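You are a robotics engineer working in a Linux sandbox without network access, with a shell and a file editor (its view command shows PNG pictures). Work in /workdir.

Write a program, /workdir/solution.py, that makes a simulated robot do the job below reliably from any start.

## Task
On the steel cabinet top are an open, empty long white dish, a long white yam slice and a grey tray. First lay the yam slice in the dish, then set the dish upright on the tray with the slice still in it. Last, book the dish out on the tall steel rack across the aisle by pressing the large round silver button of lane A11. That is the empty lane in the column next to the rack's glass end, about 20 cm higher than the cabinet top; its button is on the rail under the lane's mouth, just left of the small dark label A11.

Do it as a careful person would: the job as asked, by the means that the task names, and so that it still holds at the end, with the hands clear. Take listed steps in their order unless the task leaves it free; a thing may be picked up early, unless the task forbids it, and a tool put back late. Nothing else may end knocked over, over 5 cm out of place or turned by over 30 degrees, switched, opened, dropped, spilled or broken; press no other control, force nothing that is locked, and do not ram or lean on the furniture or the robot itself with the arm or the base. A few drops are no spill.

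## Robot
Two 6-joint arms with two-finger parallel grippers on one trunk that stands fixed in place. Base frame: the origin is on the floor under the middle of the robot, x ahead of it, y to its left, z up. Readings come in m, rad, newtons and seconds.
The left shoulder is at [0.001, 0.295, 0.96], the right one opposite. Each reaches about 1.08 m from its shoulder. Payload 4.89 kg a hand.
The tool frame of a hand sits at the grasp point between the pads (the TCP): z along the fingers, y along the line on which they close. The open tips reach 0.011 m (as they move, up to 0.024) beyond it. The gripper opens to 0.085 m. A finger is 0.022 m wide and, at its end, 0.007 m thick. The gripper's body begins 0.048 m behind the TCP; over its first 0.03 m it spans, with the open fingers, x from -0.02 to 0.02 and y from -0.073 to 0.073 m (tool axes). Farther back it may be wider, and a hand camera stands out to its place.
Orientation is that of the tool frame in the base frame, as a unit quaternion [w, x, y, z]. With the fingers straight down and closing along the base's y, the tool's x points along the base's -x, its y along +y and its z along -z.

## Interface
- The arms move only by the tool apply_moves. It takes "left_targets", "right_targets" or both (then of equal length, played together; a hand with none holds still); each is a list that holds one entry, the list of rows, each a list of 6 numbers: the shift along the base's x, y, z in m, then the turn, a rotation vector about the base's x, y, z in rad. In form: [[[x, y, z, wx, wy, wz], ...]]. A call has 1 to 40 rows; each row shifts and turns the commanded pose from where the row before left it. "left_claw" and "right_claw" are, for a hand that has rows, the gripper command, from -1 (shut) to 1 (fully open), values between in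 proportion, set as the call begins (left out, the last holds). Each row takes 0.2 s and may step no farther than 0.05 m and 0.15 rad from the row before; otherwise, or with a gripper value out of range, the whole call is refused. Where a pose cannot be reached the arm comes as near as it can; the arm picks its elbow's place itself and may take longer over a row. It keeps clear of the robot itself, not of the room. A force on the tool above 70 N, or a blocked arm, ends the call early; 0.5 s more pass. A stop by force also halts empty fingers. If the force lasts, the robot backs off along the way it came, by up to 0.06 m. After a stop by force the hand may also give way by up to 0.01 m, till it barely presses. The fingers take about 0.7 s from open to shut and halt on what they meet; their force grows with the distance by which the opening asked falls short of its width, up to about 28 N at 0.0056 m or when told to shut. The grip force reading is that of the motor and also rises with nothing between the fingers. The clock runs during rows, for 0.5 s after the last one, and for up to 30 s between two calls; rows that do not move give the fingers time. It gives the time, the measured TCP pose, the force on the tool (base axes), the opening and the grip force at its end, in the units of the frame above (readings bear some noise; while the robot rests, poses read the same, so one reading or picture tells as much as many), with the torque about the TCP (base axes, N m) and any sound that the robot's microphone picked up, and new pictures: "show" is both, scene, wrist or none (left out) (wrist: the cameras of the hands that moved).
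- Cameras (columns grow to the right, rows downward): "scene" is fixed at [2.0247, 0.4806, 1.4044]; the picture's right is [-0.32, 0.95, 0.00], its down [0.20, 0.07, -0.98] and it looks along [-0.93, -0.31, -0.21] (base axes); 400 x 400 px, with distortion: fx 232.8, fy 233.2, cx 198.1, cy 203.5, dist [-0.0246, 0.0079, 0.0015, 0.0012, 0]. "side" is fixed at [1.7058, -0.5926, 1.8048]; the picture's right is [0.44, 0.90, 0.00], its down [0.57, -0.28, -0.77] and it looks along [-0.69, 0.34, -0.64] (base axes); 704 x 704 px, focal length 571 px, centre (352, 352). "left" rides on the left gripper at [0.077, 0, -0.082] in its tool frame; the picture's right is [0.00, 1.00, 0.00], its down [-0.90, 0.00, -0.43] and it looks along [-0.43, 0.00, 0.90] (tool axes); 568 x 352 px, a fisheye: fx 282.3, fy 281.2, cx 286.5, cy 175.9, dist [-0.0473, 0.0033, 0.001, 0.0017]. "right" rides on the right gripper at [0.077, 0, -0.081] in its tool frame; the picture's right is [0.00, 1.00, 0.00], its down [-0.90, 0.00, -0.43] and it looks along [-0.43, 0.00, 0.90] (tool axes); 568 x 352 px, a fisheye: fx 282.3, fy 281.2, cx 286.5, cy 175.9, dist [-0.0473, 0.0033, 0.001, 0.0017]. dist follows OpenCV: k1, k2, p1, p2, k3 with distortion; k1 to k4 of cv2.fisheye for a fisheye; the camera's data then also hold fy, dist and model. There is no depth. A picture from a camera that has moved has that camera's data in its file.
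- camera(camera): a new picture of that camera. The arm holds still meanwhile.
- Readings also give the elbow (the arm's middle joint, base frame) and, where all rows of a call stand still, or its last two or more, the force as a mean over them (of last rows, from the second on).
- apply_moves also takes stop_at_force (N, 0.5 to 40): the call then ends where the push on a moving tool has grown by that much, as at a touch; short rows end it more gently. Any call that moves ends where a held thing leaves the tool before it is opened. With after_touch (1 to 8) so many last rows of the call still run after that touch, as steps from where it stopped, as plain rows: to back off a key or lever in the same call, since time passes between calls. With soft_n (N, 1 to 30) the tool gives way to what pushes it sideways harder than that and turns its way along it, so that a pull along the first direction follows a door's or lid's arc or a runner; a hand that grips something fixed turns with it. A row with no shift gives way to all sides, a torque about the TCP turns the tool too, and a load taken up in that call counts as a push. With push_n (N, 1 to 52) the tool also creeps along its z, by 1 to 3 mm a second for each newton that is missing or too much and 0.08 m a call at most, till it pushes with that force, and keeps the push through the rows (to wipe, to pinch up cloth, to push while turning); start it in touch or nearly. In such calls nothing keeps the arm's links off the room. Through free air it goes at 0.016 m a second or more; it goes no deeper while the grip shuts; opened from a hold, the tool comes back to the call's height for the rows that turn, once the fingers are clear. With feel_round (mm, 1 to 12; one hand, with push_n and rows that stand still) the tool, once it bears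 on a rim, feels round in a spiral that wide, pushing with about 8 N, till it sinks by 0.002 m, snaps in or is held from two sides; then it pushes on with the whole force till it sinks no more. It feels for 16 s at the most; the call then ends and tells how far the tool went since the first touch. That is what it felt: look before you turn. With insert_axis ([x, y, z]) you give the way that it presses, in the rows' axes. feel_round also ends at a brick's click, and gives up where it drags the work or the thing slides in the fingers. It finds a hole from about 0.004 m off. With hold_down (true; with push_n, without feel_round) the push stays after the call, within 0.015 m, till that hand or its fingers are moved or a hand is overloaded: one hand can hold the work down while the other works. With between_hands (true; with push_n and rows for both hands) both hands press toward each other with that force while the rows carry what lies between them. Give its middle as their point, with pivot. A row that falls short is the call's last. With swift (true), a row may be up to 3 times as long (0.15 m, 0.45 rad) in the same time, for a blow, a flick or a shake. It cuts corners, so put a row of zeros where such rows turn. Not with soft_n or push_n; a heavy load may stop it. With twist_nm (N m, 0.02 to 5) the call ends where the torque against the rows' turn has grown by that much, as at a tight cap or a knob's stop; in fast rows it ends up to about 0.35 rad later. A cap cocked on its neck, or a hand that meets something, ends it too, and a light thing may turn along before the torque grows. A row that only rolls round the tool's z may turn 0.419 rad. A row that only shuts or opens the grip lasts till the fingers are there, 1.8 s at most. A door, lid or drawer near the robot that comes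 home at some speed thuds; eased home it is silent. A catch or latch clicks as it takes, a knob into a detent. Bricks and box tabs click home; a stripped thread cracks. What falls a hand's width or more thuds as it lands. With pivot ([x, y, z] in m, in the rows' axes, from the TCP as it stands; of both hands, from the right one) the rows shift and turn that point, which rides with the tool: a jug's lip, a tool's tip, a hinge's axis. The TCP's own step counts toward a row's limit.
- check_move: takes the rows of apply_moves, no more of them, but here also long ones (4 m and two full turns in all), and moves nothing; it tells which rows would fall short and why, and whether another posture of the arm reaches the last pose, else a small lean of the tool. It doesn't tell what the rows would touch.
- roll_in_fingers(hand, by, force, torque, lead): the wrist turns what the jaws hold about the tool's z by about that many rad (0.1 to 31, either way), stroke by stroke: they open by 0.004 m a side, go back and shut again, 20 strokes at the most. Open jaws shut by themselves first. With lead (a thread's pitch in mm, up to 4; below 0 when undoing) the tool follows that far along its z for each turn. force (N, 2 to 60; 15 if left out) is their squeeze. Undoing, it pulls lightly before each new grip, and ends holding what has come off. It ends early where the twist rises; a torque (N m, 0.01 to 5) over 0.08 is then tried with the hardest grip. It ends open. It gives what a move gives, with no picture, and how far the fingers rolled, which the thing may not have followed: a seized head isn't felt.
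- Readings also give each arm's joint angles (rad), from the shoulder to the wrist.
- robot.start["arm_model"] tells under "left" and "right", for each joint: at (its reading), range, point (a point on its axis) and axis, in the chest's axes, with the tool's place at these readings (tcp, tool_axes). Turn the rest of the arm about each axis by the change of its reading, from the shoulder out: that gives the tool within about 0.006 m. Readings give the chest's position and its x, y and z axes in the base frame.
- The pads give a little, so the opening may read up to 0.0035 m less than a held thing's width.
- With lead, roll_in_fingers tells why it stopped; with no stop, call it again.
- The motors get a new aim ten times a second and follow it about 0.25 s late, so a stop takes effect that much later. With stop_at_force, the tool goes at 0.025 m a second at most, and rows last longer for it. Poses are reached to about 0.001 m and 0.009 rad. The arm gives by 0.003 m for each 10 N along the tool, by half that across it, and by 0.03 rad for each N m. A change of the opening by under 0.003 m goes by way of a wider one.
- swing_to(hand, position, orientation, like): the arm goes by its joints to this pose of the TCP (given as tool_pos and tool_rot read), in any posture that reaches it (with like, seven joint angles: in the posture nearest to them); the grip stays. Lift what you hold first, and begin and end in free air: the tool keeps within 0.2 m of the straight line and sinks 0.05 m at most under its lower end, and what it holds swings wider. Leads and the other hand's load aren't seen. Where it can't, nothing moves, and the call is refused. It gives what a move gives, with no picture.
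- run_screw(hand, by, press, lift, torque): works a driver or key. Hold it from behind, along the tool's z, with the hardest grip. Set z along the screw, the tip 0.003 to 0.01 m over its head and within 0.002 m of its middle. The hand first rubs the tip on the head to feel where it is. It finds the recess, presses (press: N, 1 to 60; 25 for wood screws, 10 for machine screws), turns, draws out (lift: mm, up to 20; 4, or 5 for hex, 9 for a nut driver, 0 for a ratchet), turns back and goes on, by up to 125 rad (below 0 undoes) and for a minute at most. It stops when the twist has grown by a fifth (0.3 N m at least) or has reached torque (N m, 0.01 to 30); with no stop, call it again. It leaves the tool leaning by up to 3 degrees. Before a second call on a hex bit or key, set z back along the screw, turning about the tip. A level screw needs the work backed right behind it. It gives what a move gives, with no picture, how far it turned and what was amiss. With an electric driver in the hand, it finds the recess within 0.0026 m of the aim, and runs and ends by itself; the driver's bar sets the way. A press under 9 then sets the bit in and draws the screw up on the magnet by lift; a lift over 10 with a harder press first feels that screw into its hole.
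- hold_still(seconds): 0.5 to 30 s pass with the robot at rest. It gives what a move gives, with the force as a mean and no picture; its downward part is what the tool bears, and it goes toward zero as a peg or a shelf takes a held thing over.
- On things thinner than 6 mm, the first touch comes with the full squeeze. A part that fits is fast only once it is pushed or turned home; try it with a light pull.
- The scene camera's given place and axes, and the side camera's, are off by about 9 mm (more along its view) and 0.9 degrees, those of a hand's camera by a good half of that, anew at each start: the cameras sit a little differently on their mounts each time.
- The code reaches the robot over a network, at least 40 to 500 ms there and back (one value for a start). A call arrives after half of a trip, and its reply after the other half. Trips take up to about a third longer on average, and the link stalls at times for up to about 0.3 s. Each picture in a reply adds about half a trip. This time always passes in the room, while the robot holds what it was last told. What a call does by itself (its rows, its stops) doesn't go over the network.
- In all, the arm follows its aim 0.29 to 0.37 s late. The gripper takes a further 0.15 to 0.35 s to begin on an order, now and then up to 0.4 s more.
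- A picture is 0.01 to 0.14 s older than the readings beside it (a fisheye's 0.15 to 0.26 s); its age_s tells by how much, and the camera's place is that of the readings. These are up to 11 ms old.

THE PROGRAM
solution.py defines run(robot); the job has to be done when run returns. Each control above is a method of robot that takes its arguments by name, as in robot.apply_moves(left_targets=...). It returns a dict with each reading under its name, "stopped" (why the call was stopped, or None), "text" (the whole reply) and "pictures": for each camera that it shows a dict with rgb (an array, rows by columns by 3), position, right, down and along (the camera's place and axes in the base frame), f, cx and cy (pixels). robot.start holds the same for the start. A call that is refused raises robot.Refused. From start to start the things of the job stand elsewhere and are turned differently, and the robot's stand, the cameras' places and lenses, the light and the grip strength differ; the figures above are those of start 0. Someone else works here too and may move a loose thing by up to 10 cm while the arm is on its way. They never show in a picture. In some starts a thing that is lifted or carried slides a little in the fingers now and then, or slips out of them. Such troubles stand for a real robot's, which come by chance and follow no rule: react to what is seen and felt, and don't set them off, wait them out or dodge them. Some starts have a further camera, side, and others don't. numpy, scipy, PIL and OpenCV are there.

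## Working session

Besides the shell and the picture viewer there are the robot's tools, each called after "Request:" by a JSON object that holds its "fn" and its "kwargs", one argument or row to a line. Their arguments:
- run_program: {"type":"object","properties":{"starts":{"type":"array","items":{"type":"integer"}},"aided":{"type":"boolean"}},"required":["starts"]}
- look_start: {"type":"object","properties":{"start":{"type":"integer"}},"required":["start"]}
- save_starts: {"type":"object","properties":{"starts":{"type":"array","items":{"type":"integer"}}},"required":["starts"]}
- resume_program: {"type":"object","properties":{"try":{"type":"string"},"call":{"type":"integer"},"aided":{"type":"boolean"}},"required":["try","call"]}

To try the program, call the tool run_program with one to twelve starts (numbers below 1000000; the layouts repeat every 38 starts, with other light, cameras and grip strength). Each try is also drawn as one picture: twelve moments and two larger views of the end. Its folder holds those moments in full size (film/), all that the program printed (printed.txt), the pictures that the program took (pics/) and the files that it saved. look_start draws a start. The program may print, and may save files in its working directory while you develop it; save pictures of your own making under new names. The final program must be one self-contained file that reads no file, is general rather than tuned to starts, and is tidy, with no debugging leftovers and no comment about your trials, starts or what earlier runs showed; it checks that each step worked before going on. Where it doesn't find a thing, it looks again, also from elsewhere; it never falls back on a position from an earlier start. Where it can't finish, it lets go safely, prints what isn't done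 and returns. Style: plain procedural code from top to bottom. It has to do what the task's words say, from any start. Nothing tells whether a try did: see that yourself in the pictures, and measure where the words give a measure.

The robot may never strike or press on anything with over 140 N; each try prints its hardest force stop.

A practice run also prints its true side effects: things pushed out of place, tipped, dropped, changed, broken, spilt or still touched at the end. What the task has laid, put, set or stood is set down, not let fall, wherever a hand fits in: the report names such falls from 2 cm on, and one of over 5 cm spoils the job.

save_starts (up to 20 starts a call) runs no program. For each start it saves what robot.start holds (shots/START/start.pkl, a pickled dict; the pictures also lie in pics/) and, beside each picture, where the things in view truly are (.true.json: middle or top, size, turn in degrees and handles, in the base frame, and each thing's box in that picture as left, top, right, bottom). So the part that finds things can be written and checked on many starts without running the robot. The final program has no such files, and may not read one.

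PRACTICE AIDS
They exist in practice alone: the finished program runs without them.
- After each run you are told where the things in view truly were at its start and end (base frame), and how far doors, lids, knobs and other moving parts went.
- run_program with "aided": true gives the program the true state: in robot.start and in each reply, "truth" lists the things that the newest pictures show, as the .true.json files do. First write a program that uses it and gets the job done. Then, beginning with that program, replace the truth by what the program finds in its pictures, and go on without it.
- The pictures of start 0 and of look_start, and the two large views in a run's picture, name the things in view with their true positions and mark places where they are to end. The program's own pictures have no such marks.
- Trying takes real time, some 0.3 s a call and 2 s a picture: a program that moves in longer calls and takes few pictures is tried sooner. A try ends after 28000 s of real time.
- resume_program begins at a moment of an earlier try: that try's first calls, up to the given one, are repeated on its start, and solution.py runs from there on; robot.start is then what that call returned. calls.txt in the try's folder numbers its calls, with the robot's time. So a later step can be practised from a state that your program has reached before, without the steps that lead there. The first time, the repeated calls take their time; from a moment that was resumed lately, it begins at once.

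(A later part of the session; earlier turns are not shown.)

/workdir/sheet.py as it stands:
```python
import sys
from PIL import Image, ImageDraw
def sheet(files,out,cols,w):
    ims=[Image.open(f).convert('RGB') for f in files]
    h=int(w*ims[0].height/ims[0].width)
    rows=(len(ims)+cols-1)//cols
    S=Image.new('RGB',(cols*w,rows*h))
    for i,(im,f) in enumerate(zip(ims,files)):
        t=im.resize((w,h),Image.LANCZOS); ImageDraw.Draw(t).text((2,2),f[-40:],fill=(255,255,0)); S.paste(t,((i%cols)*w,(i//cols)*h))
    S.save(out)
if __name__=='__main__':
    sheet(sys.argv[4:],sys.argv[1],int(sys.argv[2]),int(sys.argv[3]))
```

View /workdir/v/b.png

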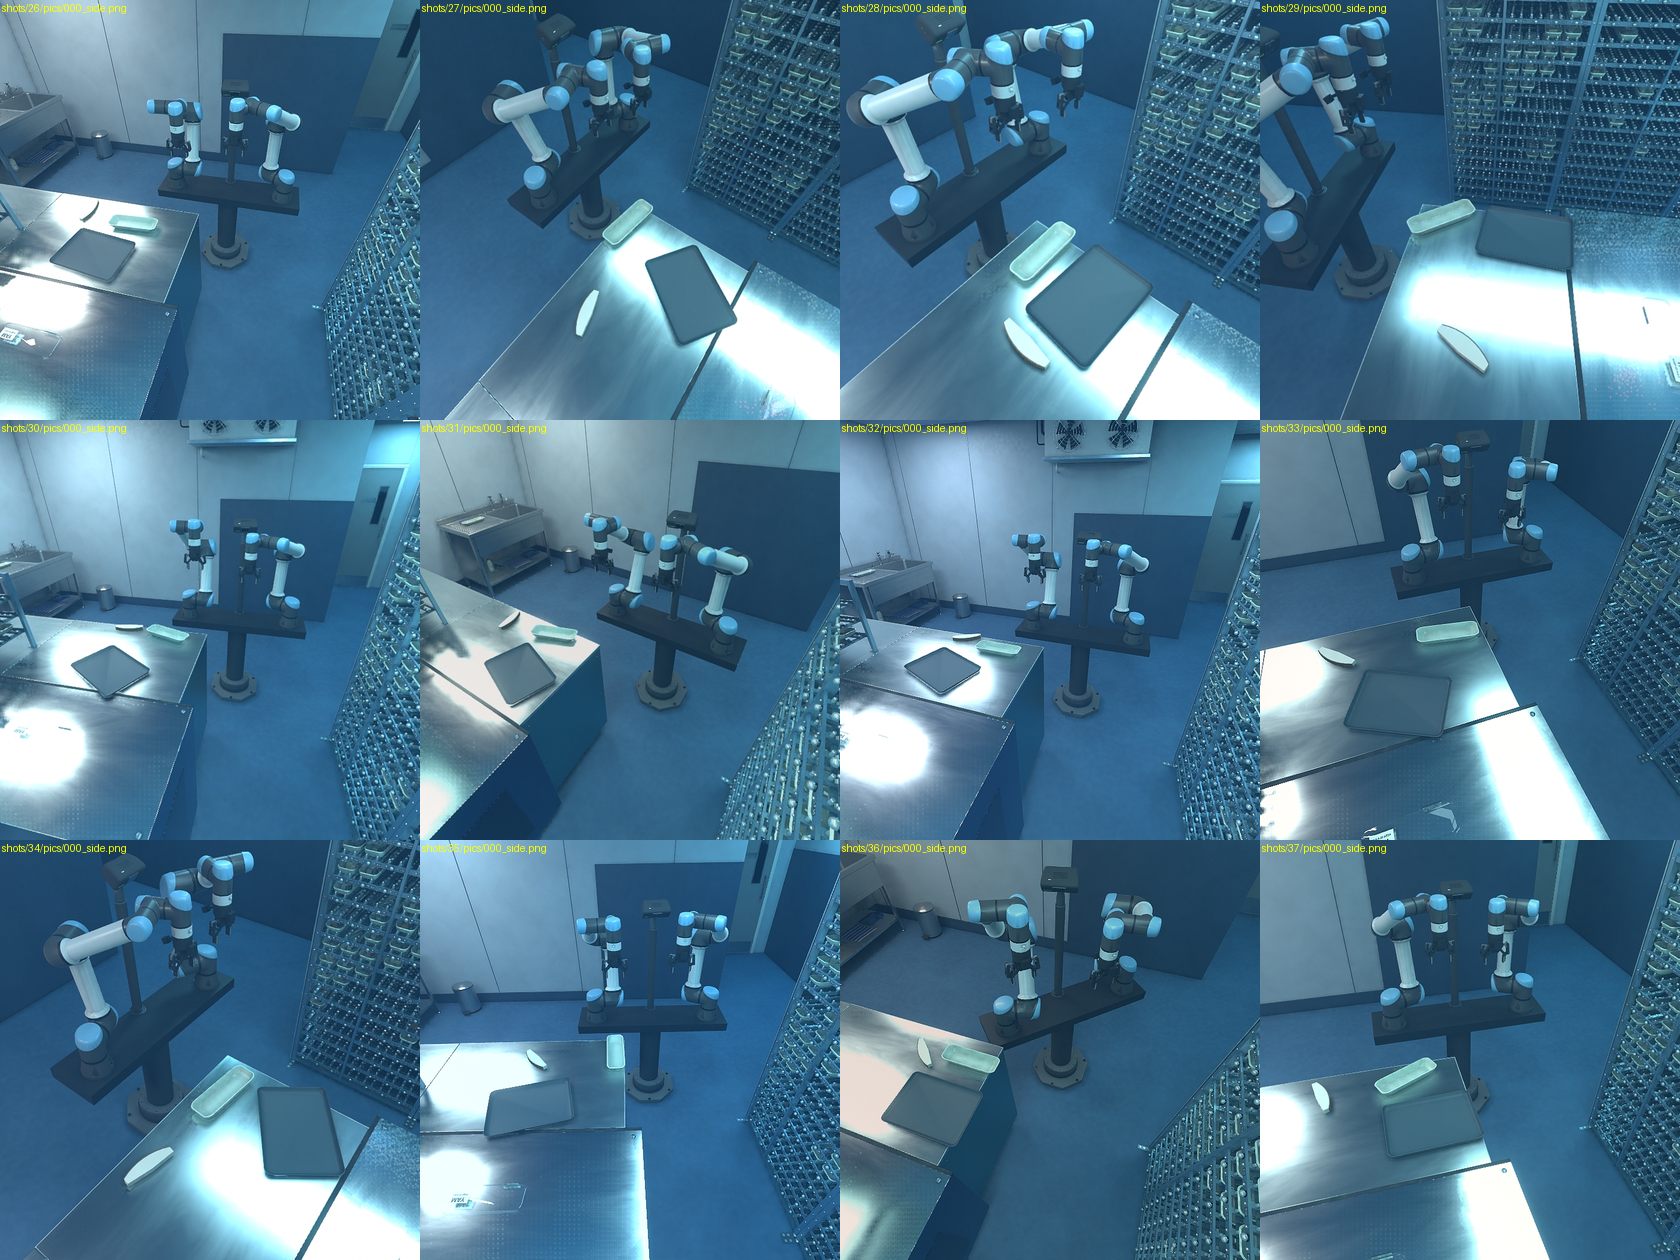

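View /workdir/v/c.png

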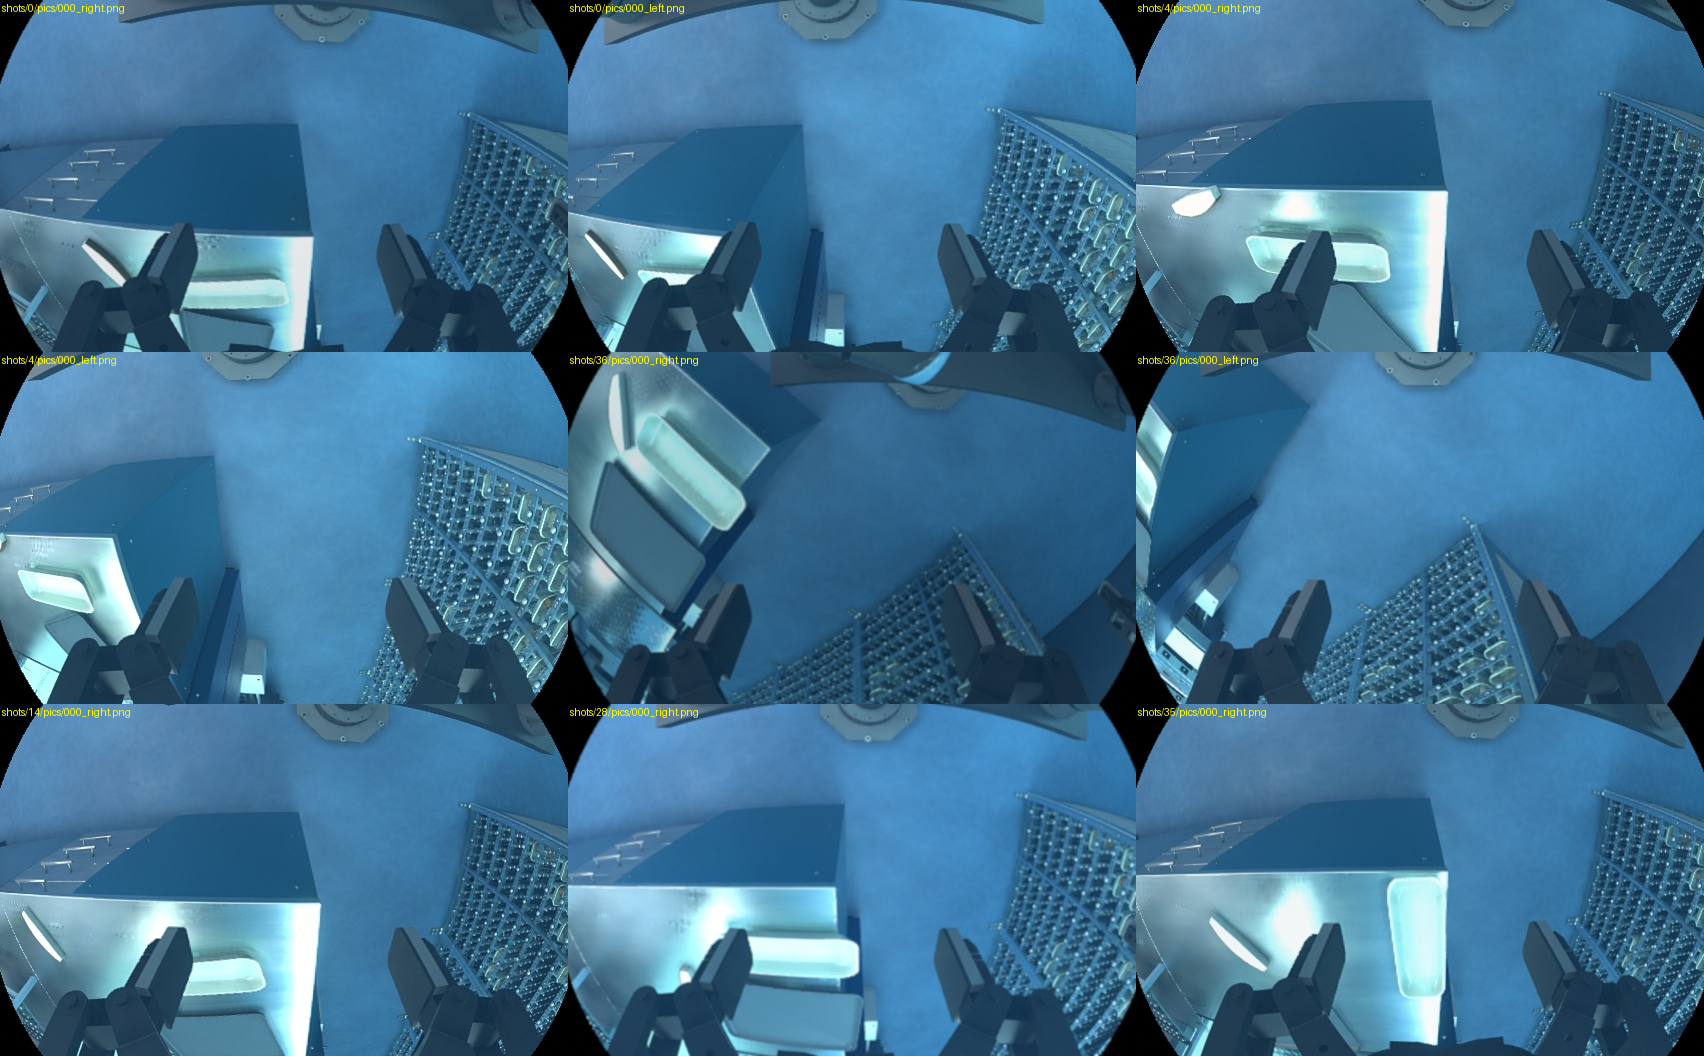

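View /workdir/v/d.png

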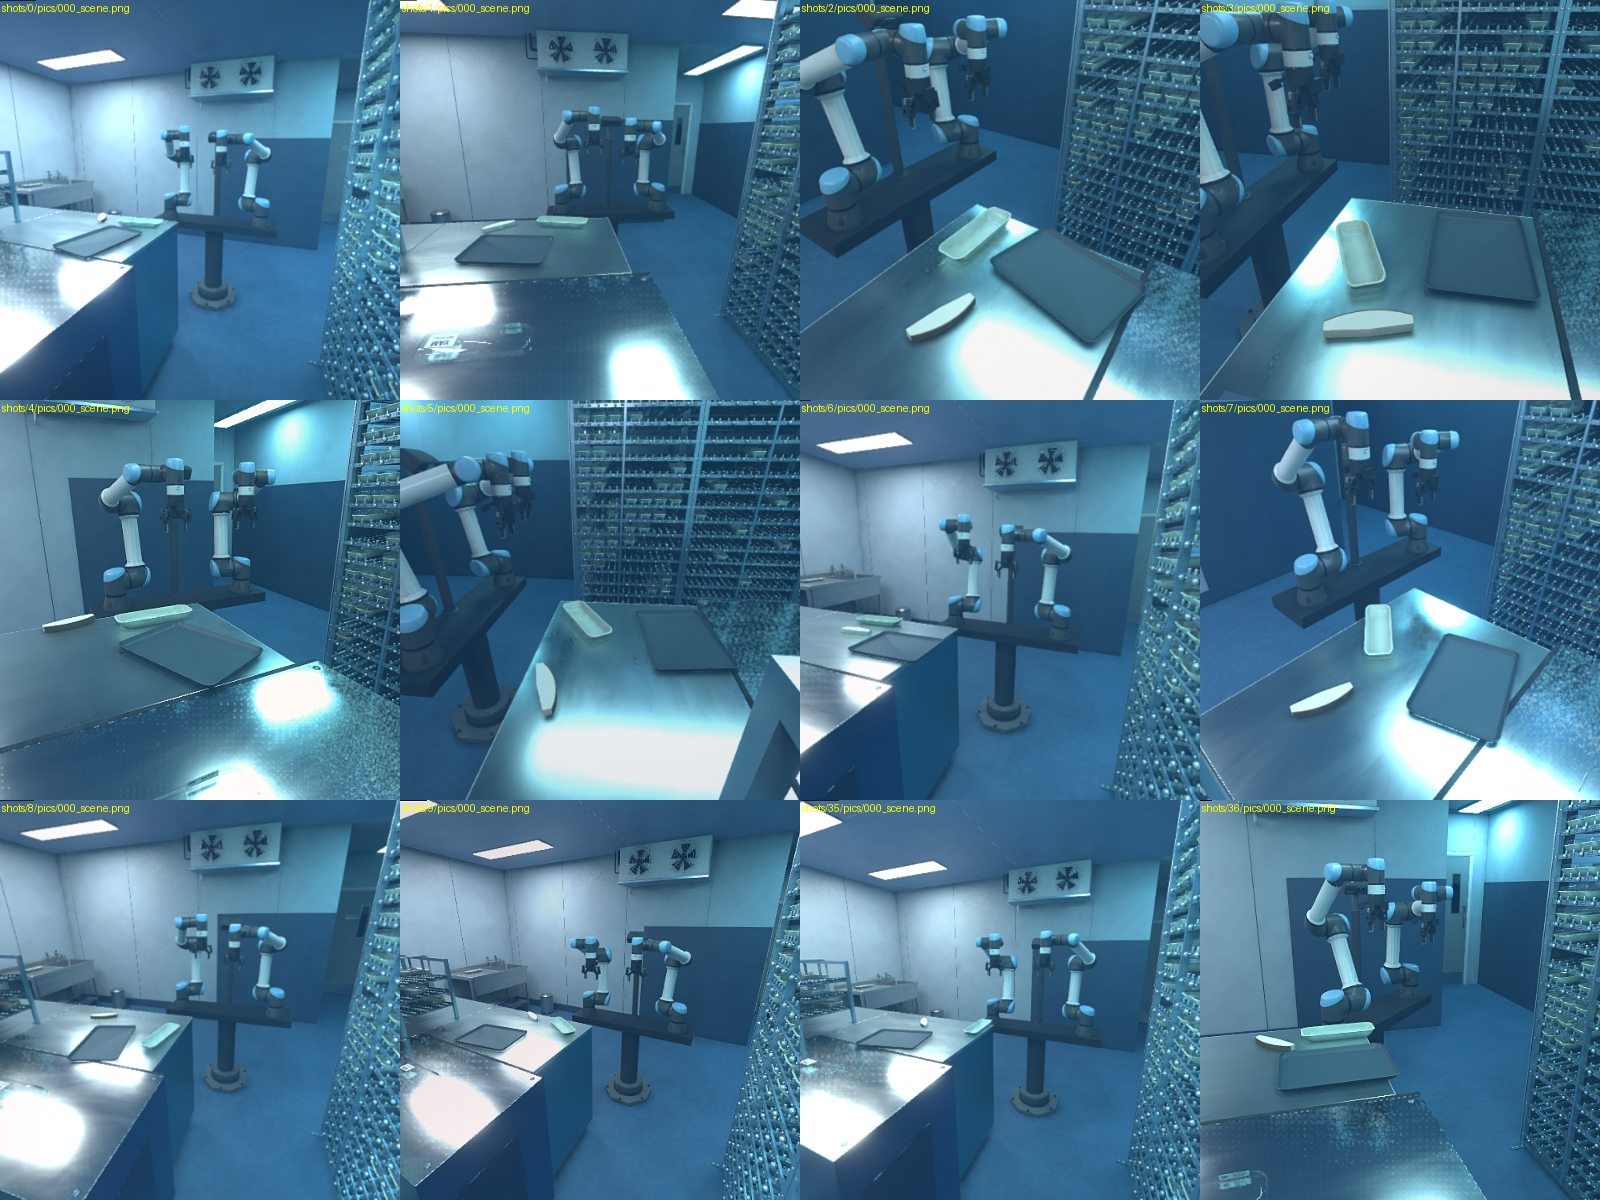

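```bash
cd /workdir; cat > lib0.py <<'E'
import numpy as np, pickle, time
from scipy.spatial.transform import Rotation as Rot
def pose(r,h):
    w,x,y,z=r[h+'_tool_rot']
    return np.array(r[h+'_tool_pos']),Rot.from_quat([x,y,z,w]).as_matrix()
def rz(a): return Rot.from_rotvec([0,0,a]).as_matrix()
def ry(a): return Rot.from_rotvec([0,a,0]).as_matrix()
def rx(a): return Rot.from_rotvec([a,0,0]).as_matrix()
DOWN=np.diag([-1.,1,-1])
def down(yaw,pitch=0,roll=0): return rz(yaw)@ry(-pitch)@rx(roll)@DOWN
def rows(p0,R0,p1,R1,step=0.045,turn=0.14):
    d=np.array(p1)-p0; w=Rot.from_matrix(R1@R0.T).as_rotvec()
    n=int(max(1,np.ceil(np.linalg.norm(d)/step),np.ceil(np.linalg.norm(w)/turn)))
    return [list(map(float,np.r_[d,w]/n))]*n
class B:
    def __init__(s,robot): s.robot=robot; s.r=robot.start; s.log=[]
    def go(s,h,p,R,claw=None,step=0.045,turn=0.14,**k):
        p0,R0=pose(s.r,h); rr=rows(p0,R0,p,R,step,turn)
        if claw is not None: k[h+'_claw']=claw
        for i in range(0,len(rr),40):
            s.r=s.robot.apply_moves(**{h+'_targets':[rr[i:i+40]]},**k)
            if s.r['stopped']: break
        p1,R1=pose(s.r,h)
        print(h,'t',s.r['time_s'],'to',np.round(p,4),'err',np.round((p1-p)*1000,1),'rot',round(Rot.from_matrix(R1@R.T).magnitude(),4),'F',s.r[h+'_contact_force'],'M',s.r[h+'_moment'],'op',s.r[h+'_opening'],s.r[h+'_grasp_force'],'q',s.r[h+'_joint angles'],s.r['stopped'])
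        return s.r
    def shot(s,h,tag=''):
        r=s.robot.camera(camera=h)
        s.log.append(dict(tag=tag,cam=h,pic=r['pictures'][h],truth=r.get('truth'),r={k:v for k,v in s.r.items() if k not in('pictures','arm_model')}))
        return r
    def save(s): pickle.dump(s.log,open('log.pkl','wb'))
E
cat > ex1.py <<'E'
def run(robot):
    b=B(robot)
    print(robot.start['truth'])
    T={t['name']:t for t in robot.start['truth']}
    for p,R in [((0.55,-0.3,1.35),down(0)),((0.55,-0.7,1.35),down(0)),((0.75,-0.5,1.3),down(0))]:
        b.go('right',p,R); r=b.shot('right','survey')
    print({k:v for k,v in r.items() if k!='pictures'})
    y=T['yam slice']; d=T['long dish']
    yc=np.array(y['centre']); dc=np.array(d['centre']); ya=np.radians(y['yaw']); da=np.radians(d['yaw'])
    b.go('right',yc+[0,0,0.12],down(ya)); b.shot('right','yam')
    b.go('right',yc+[0,0,0.12],down(ya-np.pi/2,-0.3)); b.shot('right','yam')
    b.go('right',dc+[0,0,0.16],down(da+np.pi/2,-0.3)); b.shot('right','dish')
    b.go('right',dc+[0,0,0.08],down(da+np.pi/2,0.0)); b.shot('right','dish')
    b.go('right',dc+[0,0,0.12],down(da,0.0)); b.shot('right','dish')
    b.go('right',dc+rz(da)@[-0.15,0,0.08],down(da,0.4)); b.shot('right','dish')
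    b.go('right',dc+[0,0,0.16],down(0,0))
    b.go('right',(0.92,-0.35,1.15),down(0,0.3)); b.shot('right','tray')
    b.go('right',(0.55,-0.45,1.3),down(0,0))
    bt=np.array([0.605,0.877,1.149])
    b.go('left',(0.5,0.3,1.3),down(np.pi/2,0.5)); b.shot('left','rack')
    b.go('left',(0.55,0.45,1.25),down(np.pi/2,np.pi/2+0.2)); b.shot('left','rack')
    b.go('left',bt+[0,-0.2,0],down(np.pi/2,np.pi/2)); b.shot('left','rack')
    b.go('left',bt+[0,-0.1,0],down(np.pi/2,np.pi/2),claw=-1); b.shot('left','rack')
    b.go('left',bt+[0,-0.05,0],down(np.pi/2,np.pi/2)); b.shot('left','rack')
    b.shot('side');
    b.save()
E
cat lib0.py ex1.py > solution.py
```

```text
(no output)
```

Request:
{"fn": "run_program", "kwargs": {
  "starts": [0],
  "aided": true
}}

```text
start 0: the program ran to its end; ended at 44 s after 33 calls; force stops 0; side effects: none; picture: runs/003_start0/film.png
truly, at the start (base frame, m): yam slice middle [0.75, -0.626, 0.952], turned 34.0 degrees; long dish middle [0.777, -0.305, 0.958], turned -81.0 degrees; service tray middle [1.088, -0.354, 0.95], turned -10.0 degrees; lane a eleven button middle [0.605, 0.884, 1.149], slid to -0.0 (shut 0.0, open 0.004)
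truly, at the end (base frame, m): yam slice middle [0.75, -0.626, 0.952], turned 34.0 degrees; long dish middle [0.777, -0.305, 0.958], turned -81.0 degrees; service tray middle [1.088, -0.354, 0.95], turned -10.0 degrees; lane a eleven button middle [0.605, 0.884, 1.149], slid to -0.0 (shut 0.0, open 0.004); lane a twelve button middle [0.605, 0.884, 1.254], slid to -0.0 (shut 0.0, open 0.004)
truly, parts that move: lane a eleven button slides from 0 (shut) to 4 (open) mm: -0 at the start, -0 to -0 on the way, -0 at the end; lane a twelve button slides from 0 (shut) to 4 (open) mm: -0 at the start, -0 to -0 on the way, -0 at the end
-0.626  1.072] err [ 2.1 -2.1 -1.4] rot 0.0045 F [-0.7, -0.3, -0.9] M [0.02, 0.01, 0.03] op 0.085 0.1 q [-0.478, 0.541, 0.0, 1.059, 1.597, 1.569, -1.073] None
right t 14.5 to [ 0.75  -0.626  1.072] err [0.2 0.7 1.4] rot 0.005 F [-0.2, -0.3, -0.4] M [0.02, 0.01, -0.02] op 0.085 0.0 q [-0.52, 0.723, 0.0, 0.714, 1.164, 1.443, 0.442] None
right t 18.1 to [ 0.777 -0.305  1.118] err [-0.6 -0.7  1.9] rot 0.0083 F [0.1, -0.9, 1.2] M [0.01, -0.01, 0.01] op 0.085 0.0 q [-0.012, 0.874, 0.0, 0.309, 0.89, 1.616, -0.168] None
right t 19.6 to [ 0.777 -0.305  1.038] err [ 0.8  1.1 -0.3] rot 0.0086 F [0.8, -0.5, -0.1] M [0.02, 0.0, 0.01] op 0.085 0.0 q [-0.023, 0.562, 0.0, 1.108, 1.665, 1.578, -0.182] None
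right t 23.9 to [ 0.777 -0.305  1.078] err [-0.4  0.1  0.2] rot 0.006 F [-0.3, -0.3, -0.6] M [0.01, 0.0, -0.01] op 0.085 0.1 q [-0.026, 0.545, 0.0, 1.035, 1.585, 1.574, 1.388] None
right t 25.6 to [ 0.7535 -0.1568  1.038 ] err [-0.4 -0.4 -0.4] rot 0.0039 F [0.2, -0.3, -0.9] M [0.0, 0.0, -0.04] op 0.085 0.0 q [0.307, 0.668, 0.0, 0.97, 1.576, 1.965, 1.738] None
right t 28.8 to [ 0.777 -0.305  1.118] err [-0.3  1.4 -0.4] rot 0.0028 F [0.3, -0.2, 0.7] M [0.01, 0.01, -0.02] op 0.085 0.0 q [-0.024, 0.553, 0.0, 0.92, 1.475, 1.573, -0.023] None
right t 30.4 to [ 0.92 -0.35  1.15] err [-0.1 -1.2  1.6] rot 0.0063 F [0.6, 0.1, 0.7] M [0.02, -0.01, 0.03] op 0.085 0.1 q [-0.082, 0.806, 0.0, 0.508, 1.607, 1.55, -0.079] None
right t 33.3 to [ 0.55 -0.45  1.3 ] err [-1.2 -0.3 -0.9] rot 0.0092 F [-0.3, 0.3, -0.3] M [0.0, 0.01, -0.03] op 0.085 0.2 q [-0.342, 0.021, 0.0, 1.141, 1.169, 1.564, -0.344] None
left t 36.6 to [0.5 0.3 1.3] err [-0.3  0.6 -0.7] rot 0.0025 F [0.6, 0.3, -0.1] M [0.0, -0.01, -0.02] op 0.0848 0.1 q [0.22, 0.033, 0.0, 1.176, 1.093, 2.058, 1.82] None
left t 39.6 to [0.55 0.45 1.25] err [ -8.4 -22.1   9.1] rot 0.2161 F [-0.1, -0.4, -0.5] M [-0.03, -0.01, 0.04] op 0.0848 0.1 q [0.199, 0.283, 0.0, 1.304, 0.094, 2.943, 3.056] None
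left t 40.7 to [0.605 0.677 1.149] err [ -58.8 -233.8  101.4] rot 0.0215 F [0.3, -0.2, 0.1] M [0.01, -0.02, 0.02] op 0.0848 0.1 q [0.168, 0.283, 0.0, 1.326, 0.124, 2.962, 3.051] None
left t 42.7 to [0.605 0.777 1.149] err [ -58.4 -331.4  100.7] rot 0.0279 F [0.2, -0.2, 0.3] M [-0.01, -0.02, 0.02] op 0.0002 23.0 q [0.162, 0.286, 0.0, 1.323, 0.124, 2.958, 3.051] None
left t 43.9 to [0.605 0.827 1.149] err [ -58.4 -378.1   99.4] rot 0.0279 F [-0.6, 0.8, 0.1] M [-0.01, -0.04, 0.02] op 0.0002 23.2 q [0.157, 0.281, 0.0, 1.332, 0.131, 2.964, 3.047] None
```

```bash
cd /workdir; ls runs/003_start0 runs/003_start0/pics; head -c 3500 runs/003_start0/printed.txt; cat runs/003_start0/calls.txt | head -5; python3 sheet.py v/a.png 3 568 runs/003_start0/pics/*right.png runs/003_start0/pics/*left.png
```

```text
runs/003_start0:
calls.txt
film
film.png
log.pkl
pics
printed.txt
solution.py

runs/003_start0/pics:
000_left.json
000_left.png
000_right.json
000_right.png
000_scene.json
000_scene.png
000_side.json
000_side.png
002_right.json
002_right.png
005_right.json
005_right.png
007_right.json
007_right.png
010_right.json
010_right.png
012_right.json
012_right.png
015_right.json
015_right.png
017_right.json
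017_right.png
020_right.json
020_right.png
022_right.json
022_right.png
026_right.json
026_right.png
030_left.json
030_left.png
032_left.json
032_left.png
034_left.json
034_left.png
037_left.json
037_left.png
039_left.json
039_left.png
040_side.json
040_side.png
[{'name': 'yam slice', 'centre': [0.75, -0.626, 0.952], 'size': [0.186, 0.051, 0.024], 'yaw': 34.0, 'tilt': 0, 'foot_top_z': [0.94, 0.964]}, {'name': 'long dish', 'centre': [0.777, -0.305, 0.958], 'size': [0.295, 0.098, 0.036], 'yaw': -81.0, 'tilt': 0, 'foot_top_z': [0.94, 0.976]}, {'name': 'service tray', 'centre': [1.088, -0.354, 0.95], 'size': [0.38, 0.27, 0.02], 'yaw': -10.0, 'tilt': 0, 'foot_top_z': [0.94, 0.96]}, {'name': 'lane a eleven button', 'centre': [0.605, 0.884, 1.149], 'handles': [[0.605, 0.877, 1.149]], 'moves': 'slides', 'axis': [0.0, 1.0, 0.0], 'now': -0.0, 'shut_open': [0.0, 0.004]}]
right t 2.0 to [ 0.55 -0.3   1.35] err [-0.2  0.5  1.4] rot 0.004 F [0.6, 1.2, 0.7] M [0.01, 0.0, 0.03] op 0.085 0.0 q [-0.03, 0.134, 0.0, 0.864, 0.998, 1.567, -0.03] None
right t 5.6 to [ 0.55 -0.7   1.35] err [ 0.   0.3 -3. ] rot 0.0045 F [0.9, -0.3, 0.2] M [0.01, 0.03, -0.01] op 0.085 0.0 q [-0.757, 0.3, 0.0, 0.665, 0.967, 1.574, -0.757] None
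right t 8.1 to [ 0.75 -0.5   1.3 ] err [-8.7 -6.3  1.8] rot 0.0072 F [0.3, -0.1, 0.2] M [0.06, 0.0, 0.02] op 0.085 0.1 q [-0.323, 0.766, 0.0, 0.019, 0.792, 1.573, -0.321] None
{'stopped': None, 'text': 'taken', 'taken': '', 'truth': [{'name': 'yam slice', 'centre': [0.75, -0.626, 0.952], 'size': [0.186, 0.051, 0.024], 'yaw': 34.0, 'tilt': 0, 'foot_top_z': [0.94, 0.964]}, {'name': 'long dish', 'centre': [0.777, -0.305, 0.958], 'size': [0.295, 0.098, 0.036], 'yaw': -81.0, 'tilt': 0, 'foot_top_z': [0.94, 0.976]}, {'name': 'service tray', 'centre': [1.088, -0.354, 0.95], 'size': [0.38, 0.27, 0.02], 'yaw': -10.0, 'tilt': 0, 'foot_top_z': [0.94, 0.96]}, {'name': 'lane a eleven button', 'centre': [0.605, 0.884, 1.149], 'handles': [[0.605, 0.877, 1.149]], 'moves': 'slides', 'axis': [0.0, 1.0, 0.0], 'now': -0.0, 'shut_open': [0.0, 0.004]}]}
right t 11.2 to [ 0.75  -0.626  1.072] err [ 2.1 -2.1 -1.4] rot 0.0045 F [-0.7, -0.3, -0.9] M [0.02, 0.01, 0.03] op 0.085 0.1 q [-0.478, 0.541, 0.0, 1.059, 1.597, 1.569, -1.073] None
right t 14.5 to [ 0.75  -0.626  1.072] err [0.2 0.7 1.4] rot 0.005 F [-0.2, -0.3, -0.4] M [0.02, 0.01, -0.02] op 0.085 0.0 q [-0.52, 0.723, 0.0, 0.714, 1.164, 1.443, 0.442] None
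right t 18.1 to [ 0.777 -0.305  1.118] err [-0.6 -0.7  1.9] rot 0.0083 F [0.1, -0.9, 1.2] M [0.01, -0.01, 0.01] op 0.085 0.0 q [-0.012, 0.874, 0.0, 0.309, 0.89, 1.616, -0.168] None
right t 19.6 to [ 0.777 -0.305  1.038] err [ 0.8  1.1 -0.3] rot 0.0086 F [0.8, -0.5, -0.1] M [0.02, 0.0, 0.01] op 0.085 0.0 q [-0.023, 0.562, 0.0, 1.108, 1.665, 1.578, -0.182] None
right t 23.9 to [ 0.777 -0.305  1.078] err [-0.4  0.1  0.2] rot 0.006 F [-0.3, -0.3, -0.6] M [0.01, 0.0, -0.01] op 0.085 0.1 q [-0.026, 0.545, 0.0, 1.035, 1.585, 1.574, 1.388] None
right t 25.6 to [ 0.7535 -0.1568  1.038 ] err [-0.4 -0.4 -0.4] rot 0.0039 F [0.2, -0.3, -0.9] M [0.0, 0.0, -0.04] op 0.085 0.0 q [0.307, 0.668, 0.0, 0.97, 1.576, 1.965, 1.738] None
right t 28.8 to [ 0.777 -0.305  1.118] err [-0.3  1.4 -0.4] rot 0.0028 F [0.3, -0.2, 0.7] M [0.01, 0.01, -0.02] op 0.085 0.0 q [-0.024, 0.553, 0.0, 0.92, 1.475, 1.573, -0.023] None
right t 30.4 to [ 0.92 -0.35  1.15] err [-0.1 -1.2  1.6] rot 0.0063 F [0.6, 0.1, 0.7] M [0.02, -0.01, 0.03] op 0.085 0.1 q [-0.082, 0.806, 0.0, 0.508, 1.607, 1.55, -0.079] None
right t 33.3 to [ 0.55 -0.45  1.3 ] err [-1.2 -0.3 -0.9] rot 0.0092 F [-0.3, 0.3, -0.3] M [0.0, 0.01, -0.03] op 0.085 0.2 q [-0.342, 0.021, 0.0, 1.141, 1.169, 1.564, -0.344] None
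left t 36.6 to [0.5 0.3 1.3] err [-0.3  0.6 -0.7] rot 0.0025 F [0.6, 0.3, -01 2.0 s apply_moves
2 2.1 s camera
3 5.6 s apply_moves
4 5.7 s camera
5 8.1 s apply_moves
```

View /workdir/v/a.png

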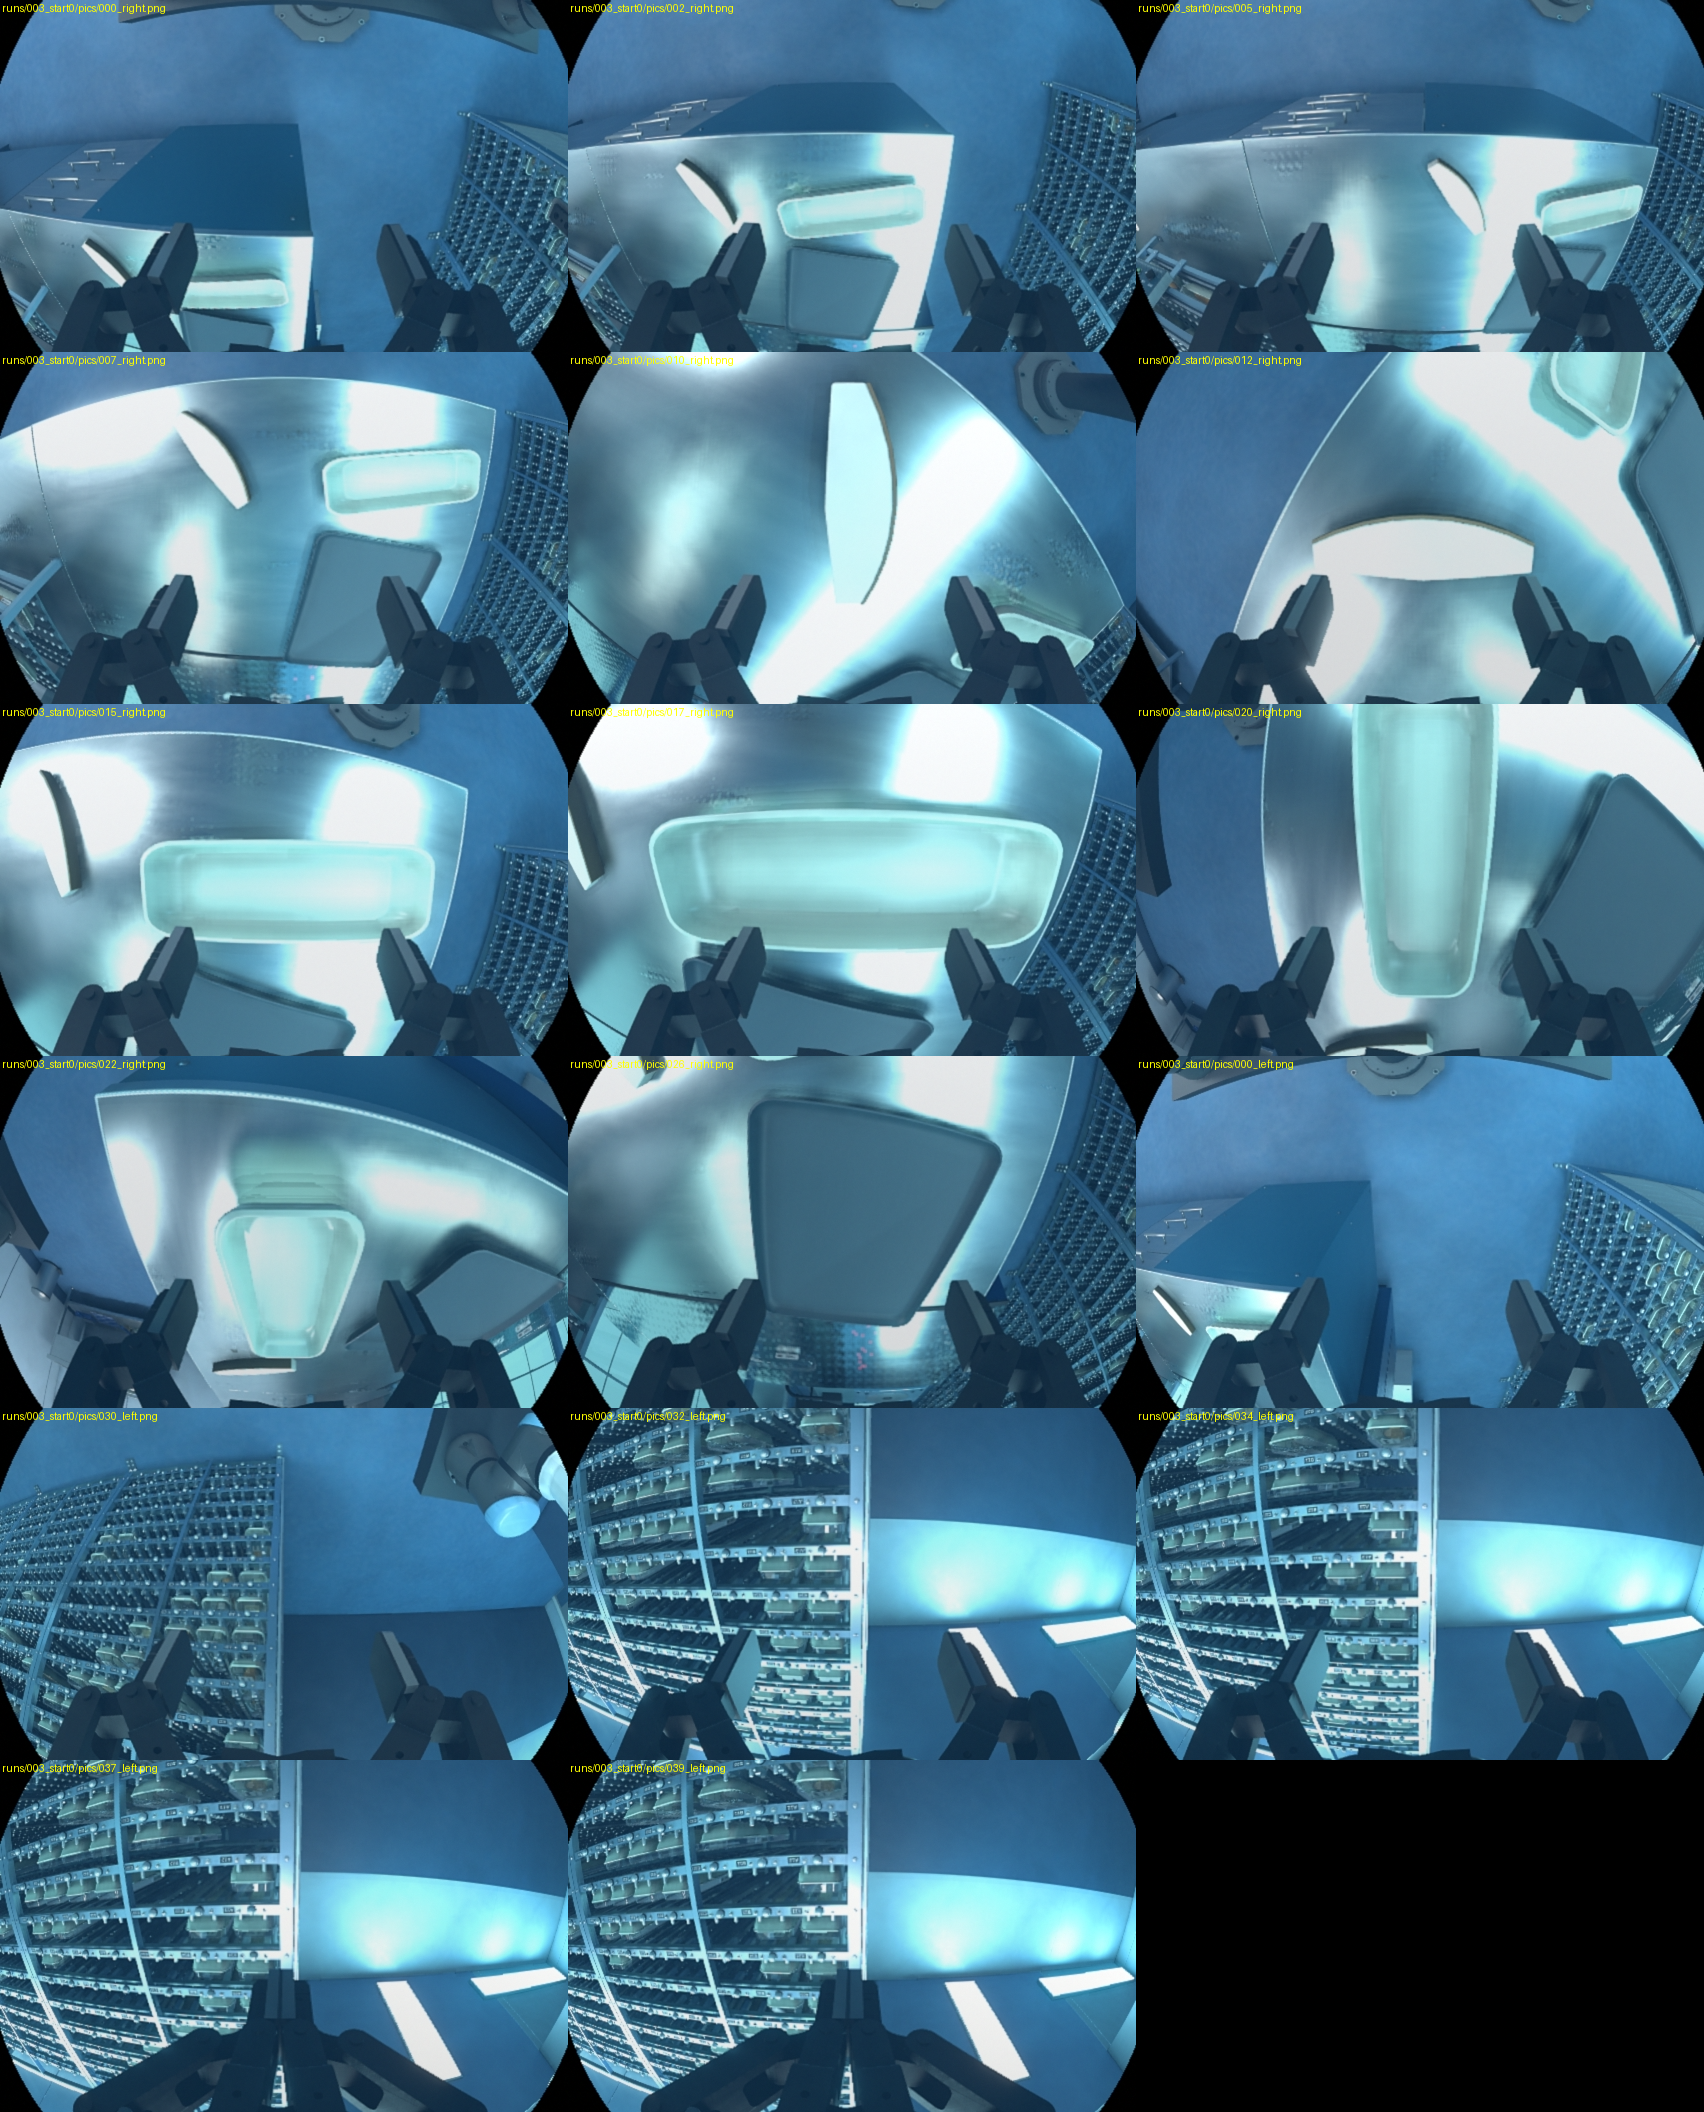

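```bash
cd /workdir; cat >> lib0.py <<'E'
def fk(m,q):
    R=np.eye(3); t=np.array([0,0,0.96]); ax=[];pt=[]
    for a,p,d in zip(np.array(m['axis']),np.array(m['point']),np.array(q)-m['at']):
        ax.append(R@a); pt.append(R@p+t)
        Q=Rot.from_rotvec(a*d).as_matrix()
        t=t+R@(p-Q@p); R=R@Q
    return R@m['tcp']+t, R@np.array(m['tool_axes']).T, np.array(ax), np.array(pt)
def ik(m,p,R,q0):
    q=np.array(q0,float); lo,hi=np.array(m['range']).T
    for _ in range(60):
        p1,R1,ax,pt=fk(m,q)
        e=np.r_[p-p1,0.3*Rot.from_matrix(R@R1.T).as_rotvec()]
        if np.linalg.norm(e)<2e-4: return q
        J=np.r_[np.cross(ax,p1-pt).T,0.3*ax.T]
        dq=J.T@np.linalg.solve(J@J.T+1e-4*np.eye(6),e)
        q=np.clip(q+dq/max(1,np.abs(dq).max()/0.4),lo,hi)
    return None
def jgo(b,h,p,R,seed=None,**k):
    m=b.robot.start['arm_model'][h]; q0=np.array(b.r[h+'_joint angles'])
    q1=ik(m,np.array(p),R,q0 if seed is None else seed)
    print('ik',None if q1 is None else np.round(q1,2))
    if q1 is None: return
    n=2
    while True:
        P=[pose(b.r,h)]+[fk(m,q0+(q1-q0)*i/n)[:2] for i in range(1,n)]+[(np.array(p),R)]
        rr=np.array([np.r_[c[0]-a[0],Rot.from_matrix(c[1]@a[1].T).as_rotvec()] for a,c in zip(P,P[1:])])
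        if np.linalg.norm(rr[:,:3],axis=1).max()<0.048 and np.linalg.norm(rr[:,3:],axis=1).max()<0.145: break
        n+=1
    for i in range(0,n,40):
        b.r=b.robot.apply_moves(**{h+'_targets':[rr[i:i+40].tolist()]},**k)
    b.go(h,np.array(p),R)
E
cat > t.py <<'E'
exec(open('lib0.py').read())
d=pickle.load(open('shots/0/start.pkl','rb')); m=d['arm_model']['left']
L=pickle.load(open('runs/003_start0/log.pkl','rb'))
for l in L[:-1]:
    h=l['cam']; p,R=fk(d['arm_model'][h],l['r'][h+'_joint angles'])[:2]; p1,R1=pose(l['r'],h)
    print(np.round((p-p1)*1000,1),round(Rot.from_matrix(R@R1.T).magnitude(),4), np.round(R1.T@(l['pic']['position']-p1),4),np.round(R1.T@l['pic']['along'],4))
for bt,a in [((0.605,0.877),np.pi/2),((0.505,0.777),np.pi/2),((0.505,0.877),np.pi/2),((0.977,0.193),np.pi/4)]:
  for back in (0,0.15,0.3):
    for roll in (0,np.pi/2,-np.pi/2):
        p=np.r_[np.array(bt)-back*np.array([np.cos(a),np.sin(a)]),1.149]; R=down(a,np.pi/2)@rz(roll)
        q=ik(m,p,R,[0,0,0,1.8,3.3,1.57,0])
        print(bt,back,round(roll,1),None if q is None else (np.round(q,2),np.round(fk(m,q)[3][3:5],2).tolist()))
E
python3 t.py
```

```text
[ 0.2 -0.2  0.2] 0.0002 [ 0.0753 -0.0002 -0.0808] [-4.290e-01  5.000e-04  9.033e-01]
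[ 0.1 -0.   0.4] 0.0013 [ 0.0759  0.0002 -0.0816] [-0.4294  0.0026  0.9031]
[-0.3 -0.9  0.4] 0.002 [ 0.0763  0.0004 -0.082 ] [-0.4294  0.0017  0.9031]
[ 0.1  0.9 -0.1] 0.0024 [ 0.0763 -0.0004 -0.0816] [-4.314e-01  7.000e-04  9.021e-01]
[ 0.2 -0.1 -0.6] 0.0015 [ 0.0767  0.0005 -0.082 ] [-0.4296  0.0013  0.903 ]
[-0.3  0.2  0.7] 0.0012 [ 0.076  -0.0002 -0.0815] [-4.281e-01  6.000e-04  9.037e-01]
[ 0.3 -0.3  0.5] 0.0011 [ 0.0764 -0.0002 -0.0811] [-0.4326  0.0031  0.9015]
[ 0.1 -0.5  0. ] 0.0008 [ 0.0766  0.0008 -0.0812] [-4.288e-01 -8.000e-04  9.034e-01]
[0.2 0.  0.4] 0.0022 [ 0.0773  0.0007 -0.0818] [-0.4285  0.0015  0.9035]
[ 0.   0.  -0.6] 0.0019 [ 0.0762 -0.0002 -0.0804] [-0.4301  0.0026  0.9028]
[ 0.  -0.1  0.2] 0.0018 [ 0.0762 -0.0007 -0.0819] [-4.319e-01 -1.000e-04  9.019e-01]
[ 0.4  0.2 -0.7] 0.0036 [ 0.0763 -0.0006 -0.0806] [-0.4306  0.0011  0.9025]
[ 0.5 -0.2 -0.6] 0.0023 [ 0.0755 -0.0006 -0.0812] [-0.4308  0.001   0.9025]
[ 0.2  0.1 -0.3] 0.0011 [ 0.0761 -0.0005 -0.0809] [-4.311e-01 -9.000e-04  9.023e-01]
[-0.3 -0.4  0. ] 0.0023 [ 0.0759 -0.0004 -0.0808] [-4.308e-01 -6.000e-04  9.024e-01]
(0.605, 0.877) 0 0 (array([-0.61,  0.67,  0.  ,  1.57,  3.81,  2.54, -0.  ]), [[0.28, 0.56, 1.29], [0.53, 0.74, 1.05]])
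(0.605, 0.877) 0 1.6 (array([-0.61,  0.67,  0.  ,  1.57,  3.81,  2.54, -1.57]), [[0.28, 0.56, 1.29], [0.53, 0.74, 1.05]])
(0.605, 0.877) 0 -1.6 (array([-0.61,  0.67,  0.  ,  1.57,  3.81,  2.54,  1.57]), [[0.28, 0.56, 1.29], [0.53, 0.74, 1.05]])
(0.605, 0.877) 0.15 0 (array([-0.37,  0.6 ,  0.  ,  1.7 ,  3.87,  2.78, -0.  ]), [[0.29, 0.5, 1.31], [0.56, 0.6, 1.05]])
(0.605, 0.877) 0.15 1.6 (array([-0.37,  0.6 ,  0.  ,  1.7 ,  3.87,  2.78, -1.57]), [[0.29, 0.5, 1.31], [0.56, 0.6, 1.05]])
(0.605, 0.877) 0.15 -1.6 (array([-0.37,  0.6 ,  0.  ,  1.7 ,  3.87,  2.78,  1.57]), [[0.29, 0.5, 1.31], [0.56, 0.6, 1.05]])
(0.605, 0.877) 0.3 0 None
(0.605, 0.877) 0.3 1.6 None
(0.605, 0.877) 0.3 -1.6 None
(0.505, 0.777) 0 0 (array([-0.55,  0.44,  0.  ,  1.98,  3.99,  2.59, -0.  ]), [[0.22, 0.51, 1.34], [0.44, 0.64, 1.05]])
(0.505, 0.777) 0 1.6 (array([-0.55,  0.44,  0.  ,  1.98,  3.99,  2.59, -1.57]), [[0.22, 0.51, 1.34], [0.44, 0.64, 1.05]])
(0.505, 0.777) 0 -1.6 (array([-0.55,  0.44,  0.  ,  1.98,  3.99,  2.59,  1.57]), [[0.22, 0.51, 1.34], [0.44, 0.64, 1.05]])
(0.505, 0.777) 0.15 0 (array([-0.23,  0.42,  0.  ,  2.02,  4.01,  2.92, -0.  ]), [[0.23, 0.45, 1.35], [0.48, 0.51, 1.05]])
(0.505, 0.777) 0.15 1.6 (array([-0.23,  0.42,  0.  ,  2.02,  4.01,  2.92, -1.57]), [[0.23, 0.45, 1.35], [0.48, 0.51, 1.05]])
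(0.505, 0.777) 0.15 -1.6 (array([-0.23,  0.42,  0.  ,  2.02,  4.01,  2.92,  1.57]), [[0.23, 0.45, 1.35], [0.48, 0.51, 1.05]])
(0.505, 0.777) 0.3 0 None
(0.505, 0.777) 0.3 1.6 None
(0.505, 0.777) 0.3 -1.6 None
(0.505, 0.877) 0 0 (array([-0.72,  0.5 ,  0.  ,  1.88,  3.95,  2.42, -0.  ]), [[0.22, 0.55, 1.33], [0.42, 0.73, 1.05]])
(0.505, 0.877) 0 1.6 (array([-0.72,  0.5 ,  0.  ,  1.88,  3.95,  2.42, -1.57]), [[0.22, 0.55, 1.33], [0.42, 0.73, 1.05]])
(0.505, 0.877) 0 -1.6 (array([-0.72,  0.5 ,  0.  ,  1.88,  3.95,  2.42,  1.57]), [[0.22, 0.55, 1.33], [0.42, 0.73, 1.05]])
(0.505, 0.877) 0.15 0 (array([-0.45,  0.42,  0.  ,  2.01,  4.01,  2.69, -0.  ]), [[0.22, 0.49, 1.35], [0.45, 0.6, 1.05]])
(0.505, 0.877) 0.15 1.6 (array([-0.45,  0.42,  0.  ,  2.01,  4.01,  2.69, -1.57]), [[0.22, 0.49, 1.35], [0.45, 0.6, 1.05]])
(0.505, 0.877) 0.15 -1.6 (array([-0.45,  0.42,  0.  ,  2.01,  4.01,  2.69,  1.57]), [[0.22, 0.49, 1.35], [0.45, 0.6, 1.05]])
(0.505, 0.877) 0.3 0 None
(0.505, 0.877) 0.3 1.6 None
(0.505, 0.877) 0.3 -1.6 None
(0.977, 0.193) 0 0 None
(0.977, 0.193) 0 1.6 None
(0.977, 0.193) 0 -1.6 None
(0.977, 0.193) 0.15 0 (array([0.5 , 1.32, 0.  , 0.29, 3.18, 2.86, 0.  ]), [[0.42, 0.22, 1.07], [0.76, 0.03, 1.05]])
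(0.977, 0.193) 0.15 1.6 (array([ 0.5 ,  1.32,  0.  ,  0.29,  3.18,  2.86, -1.57]), [[0.42, 0.22, 1.07], [0.76, 0.03, 1.05]])
(0.977, 0.193) 0.15 -1.6 (array([0.5 , 1.32, 0.  , 0.29, 3.18, 2.86, 1.57]), [[0.42, 0.22, 1.06], [0.76, 0.03, 1.05]])
(0.977, 0.193) 0.3 0 None
(0.977, 0.193) 0.3 1.6 None
(0.977, 0.193) 0.3 -1.6 None
```

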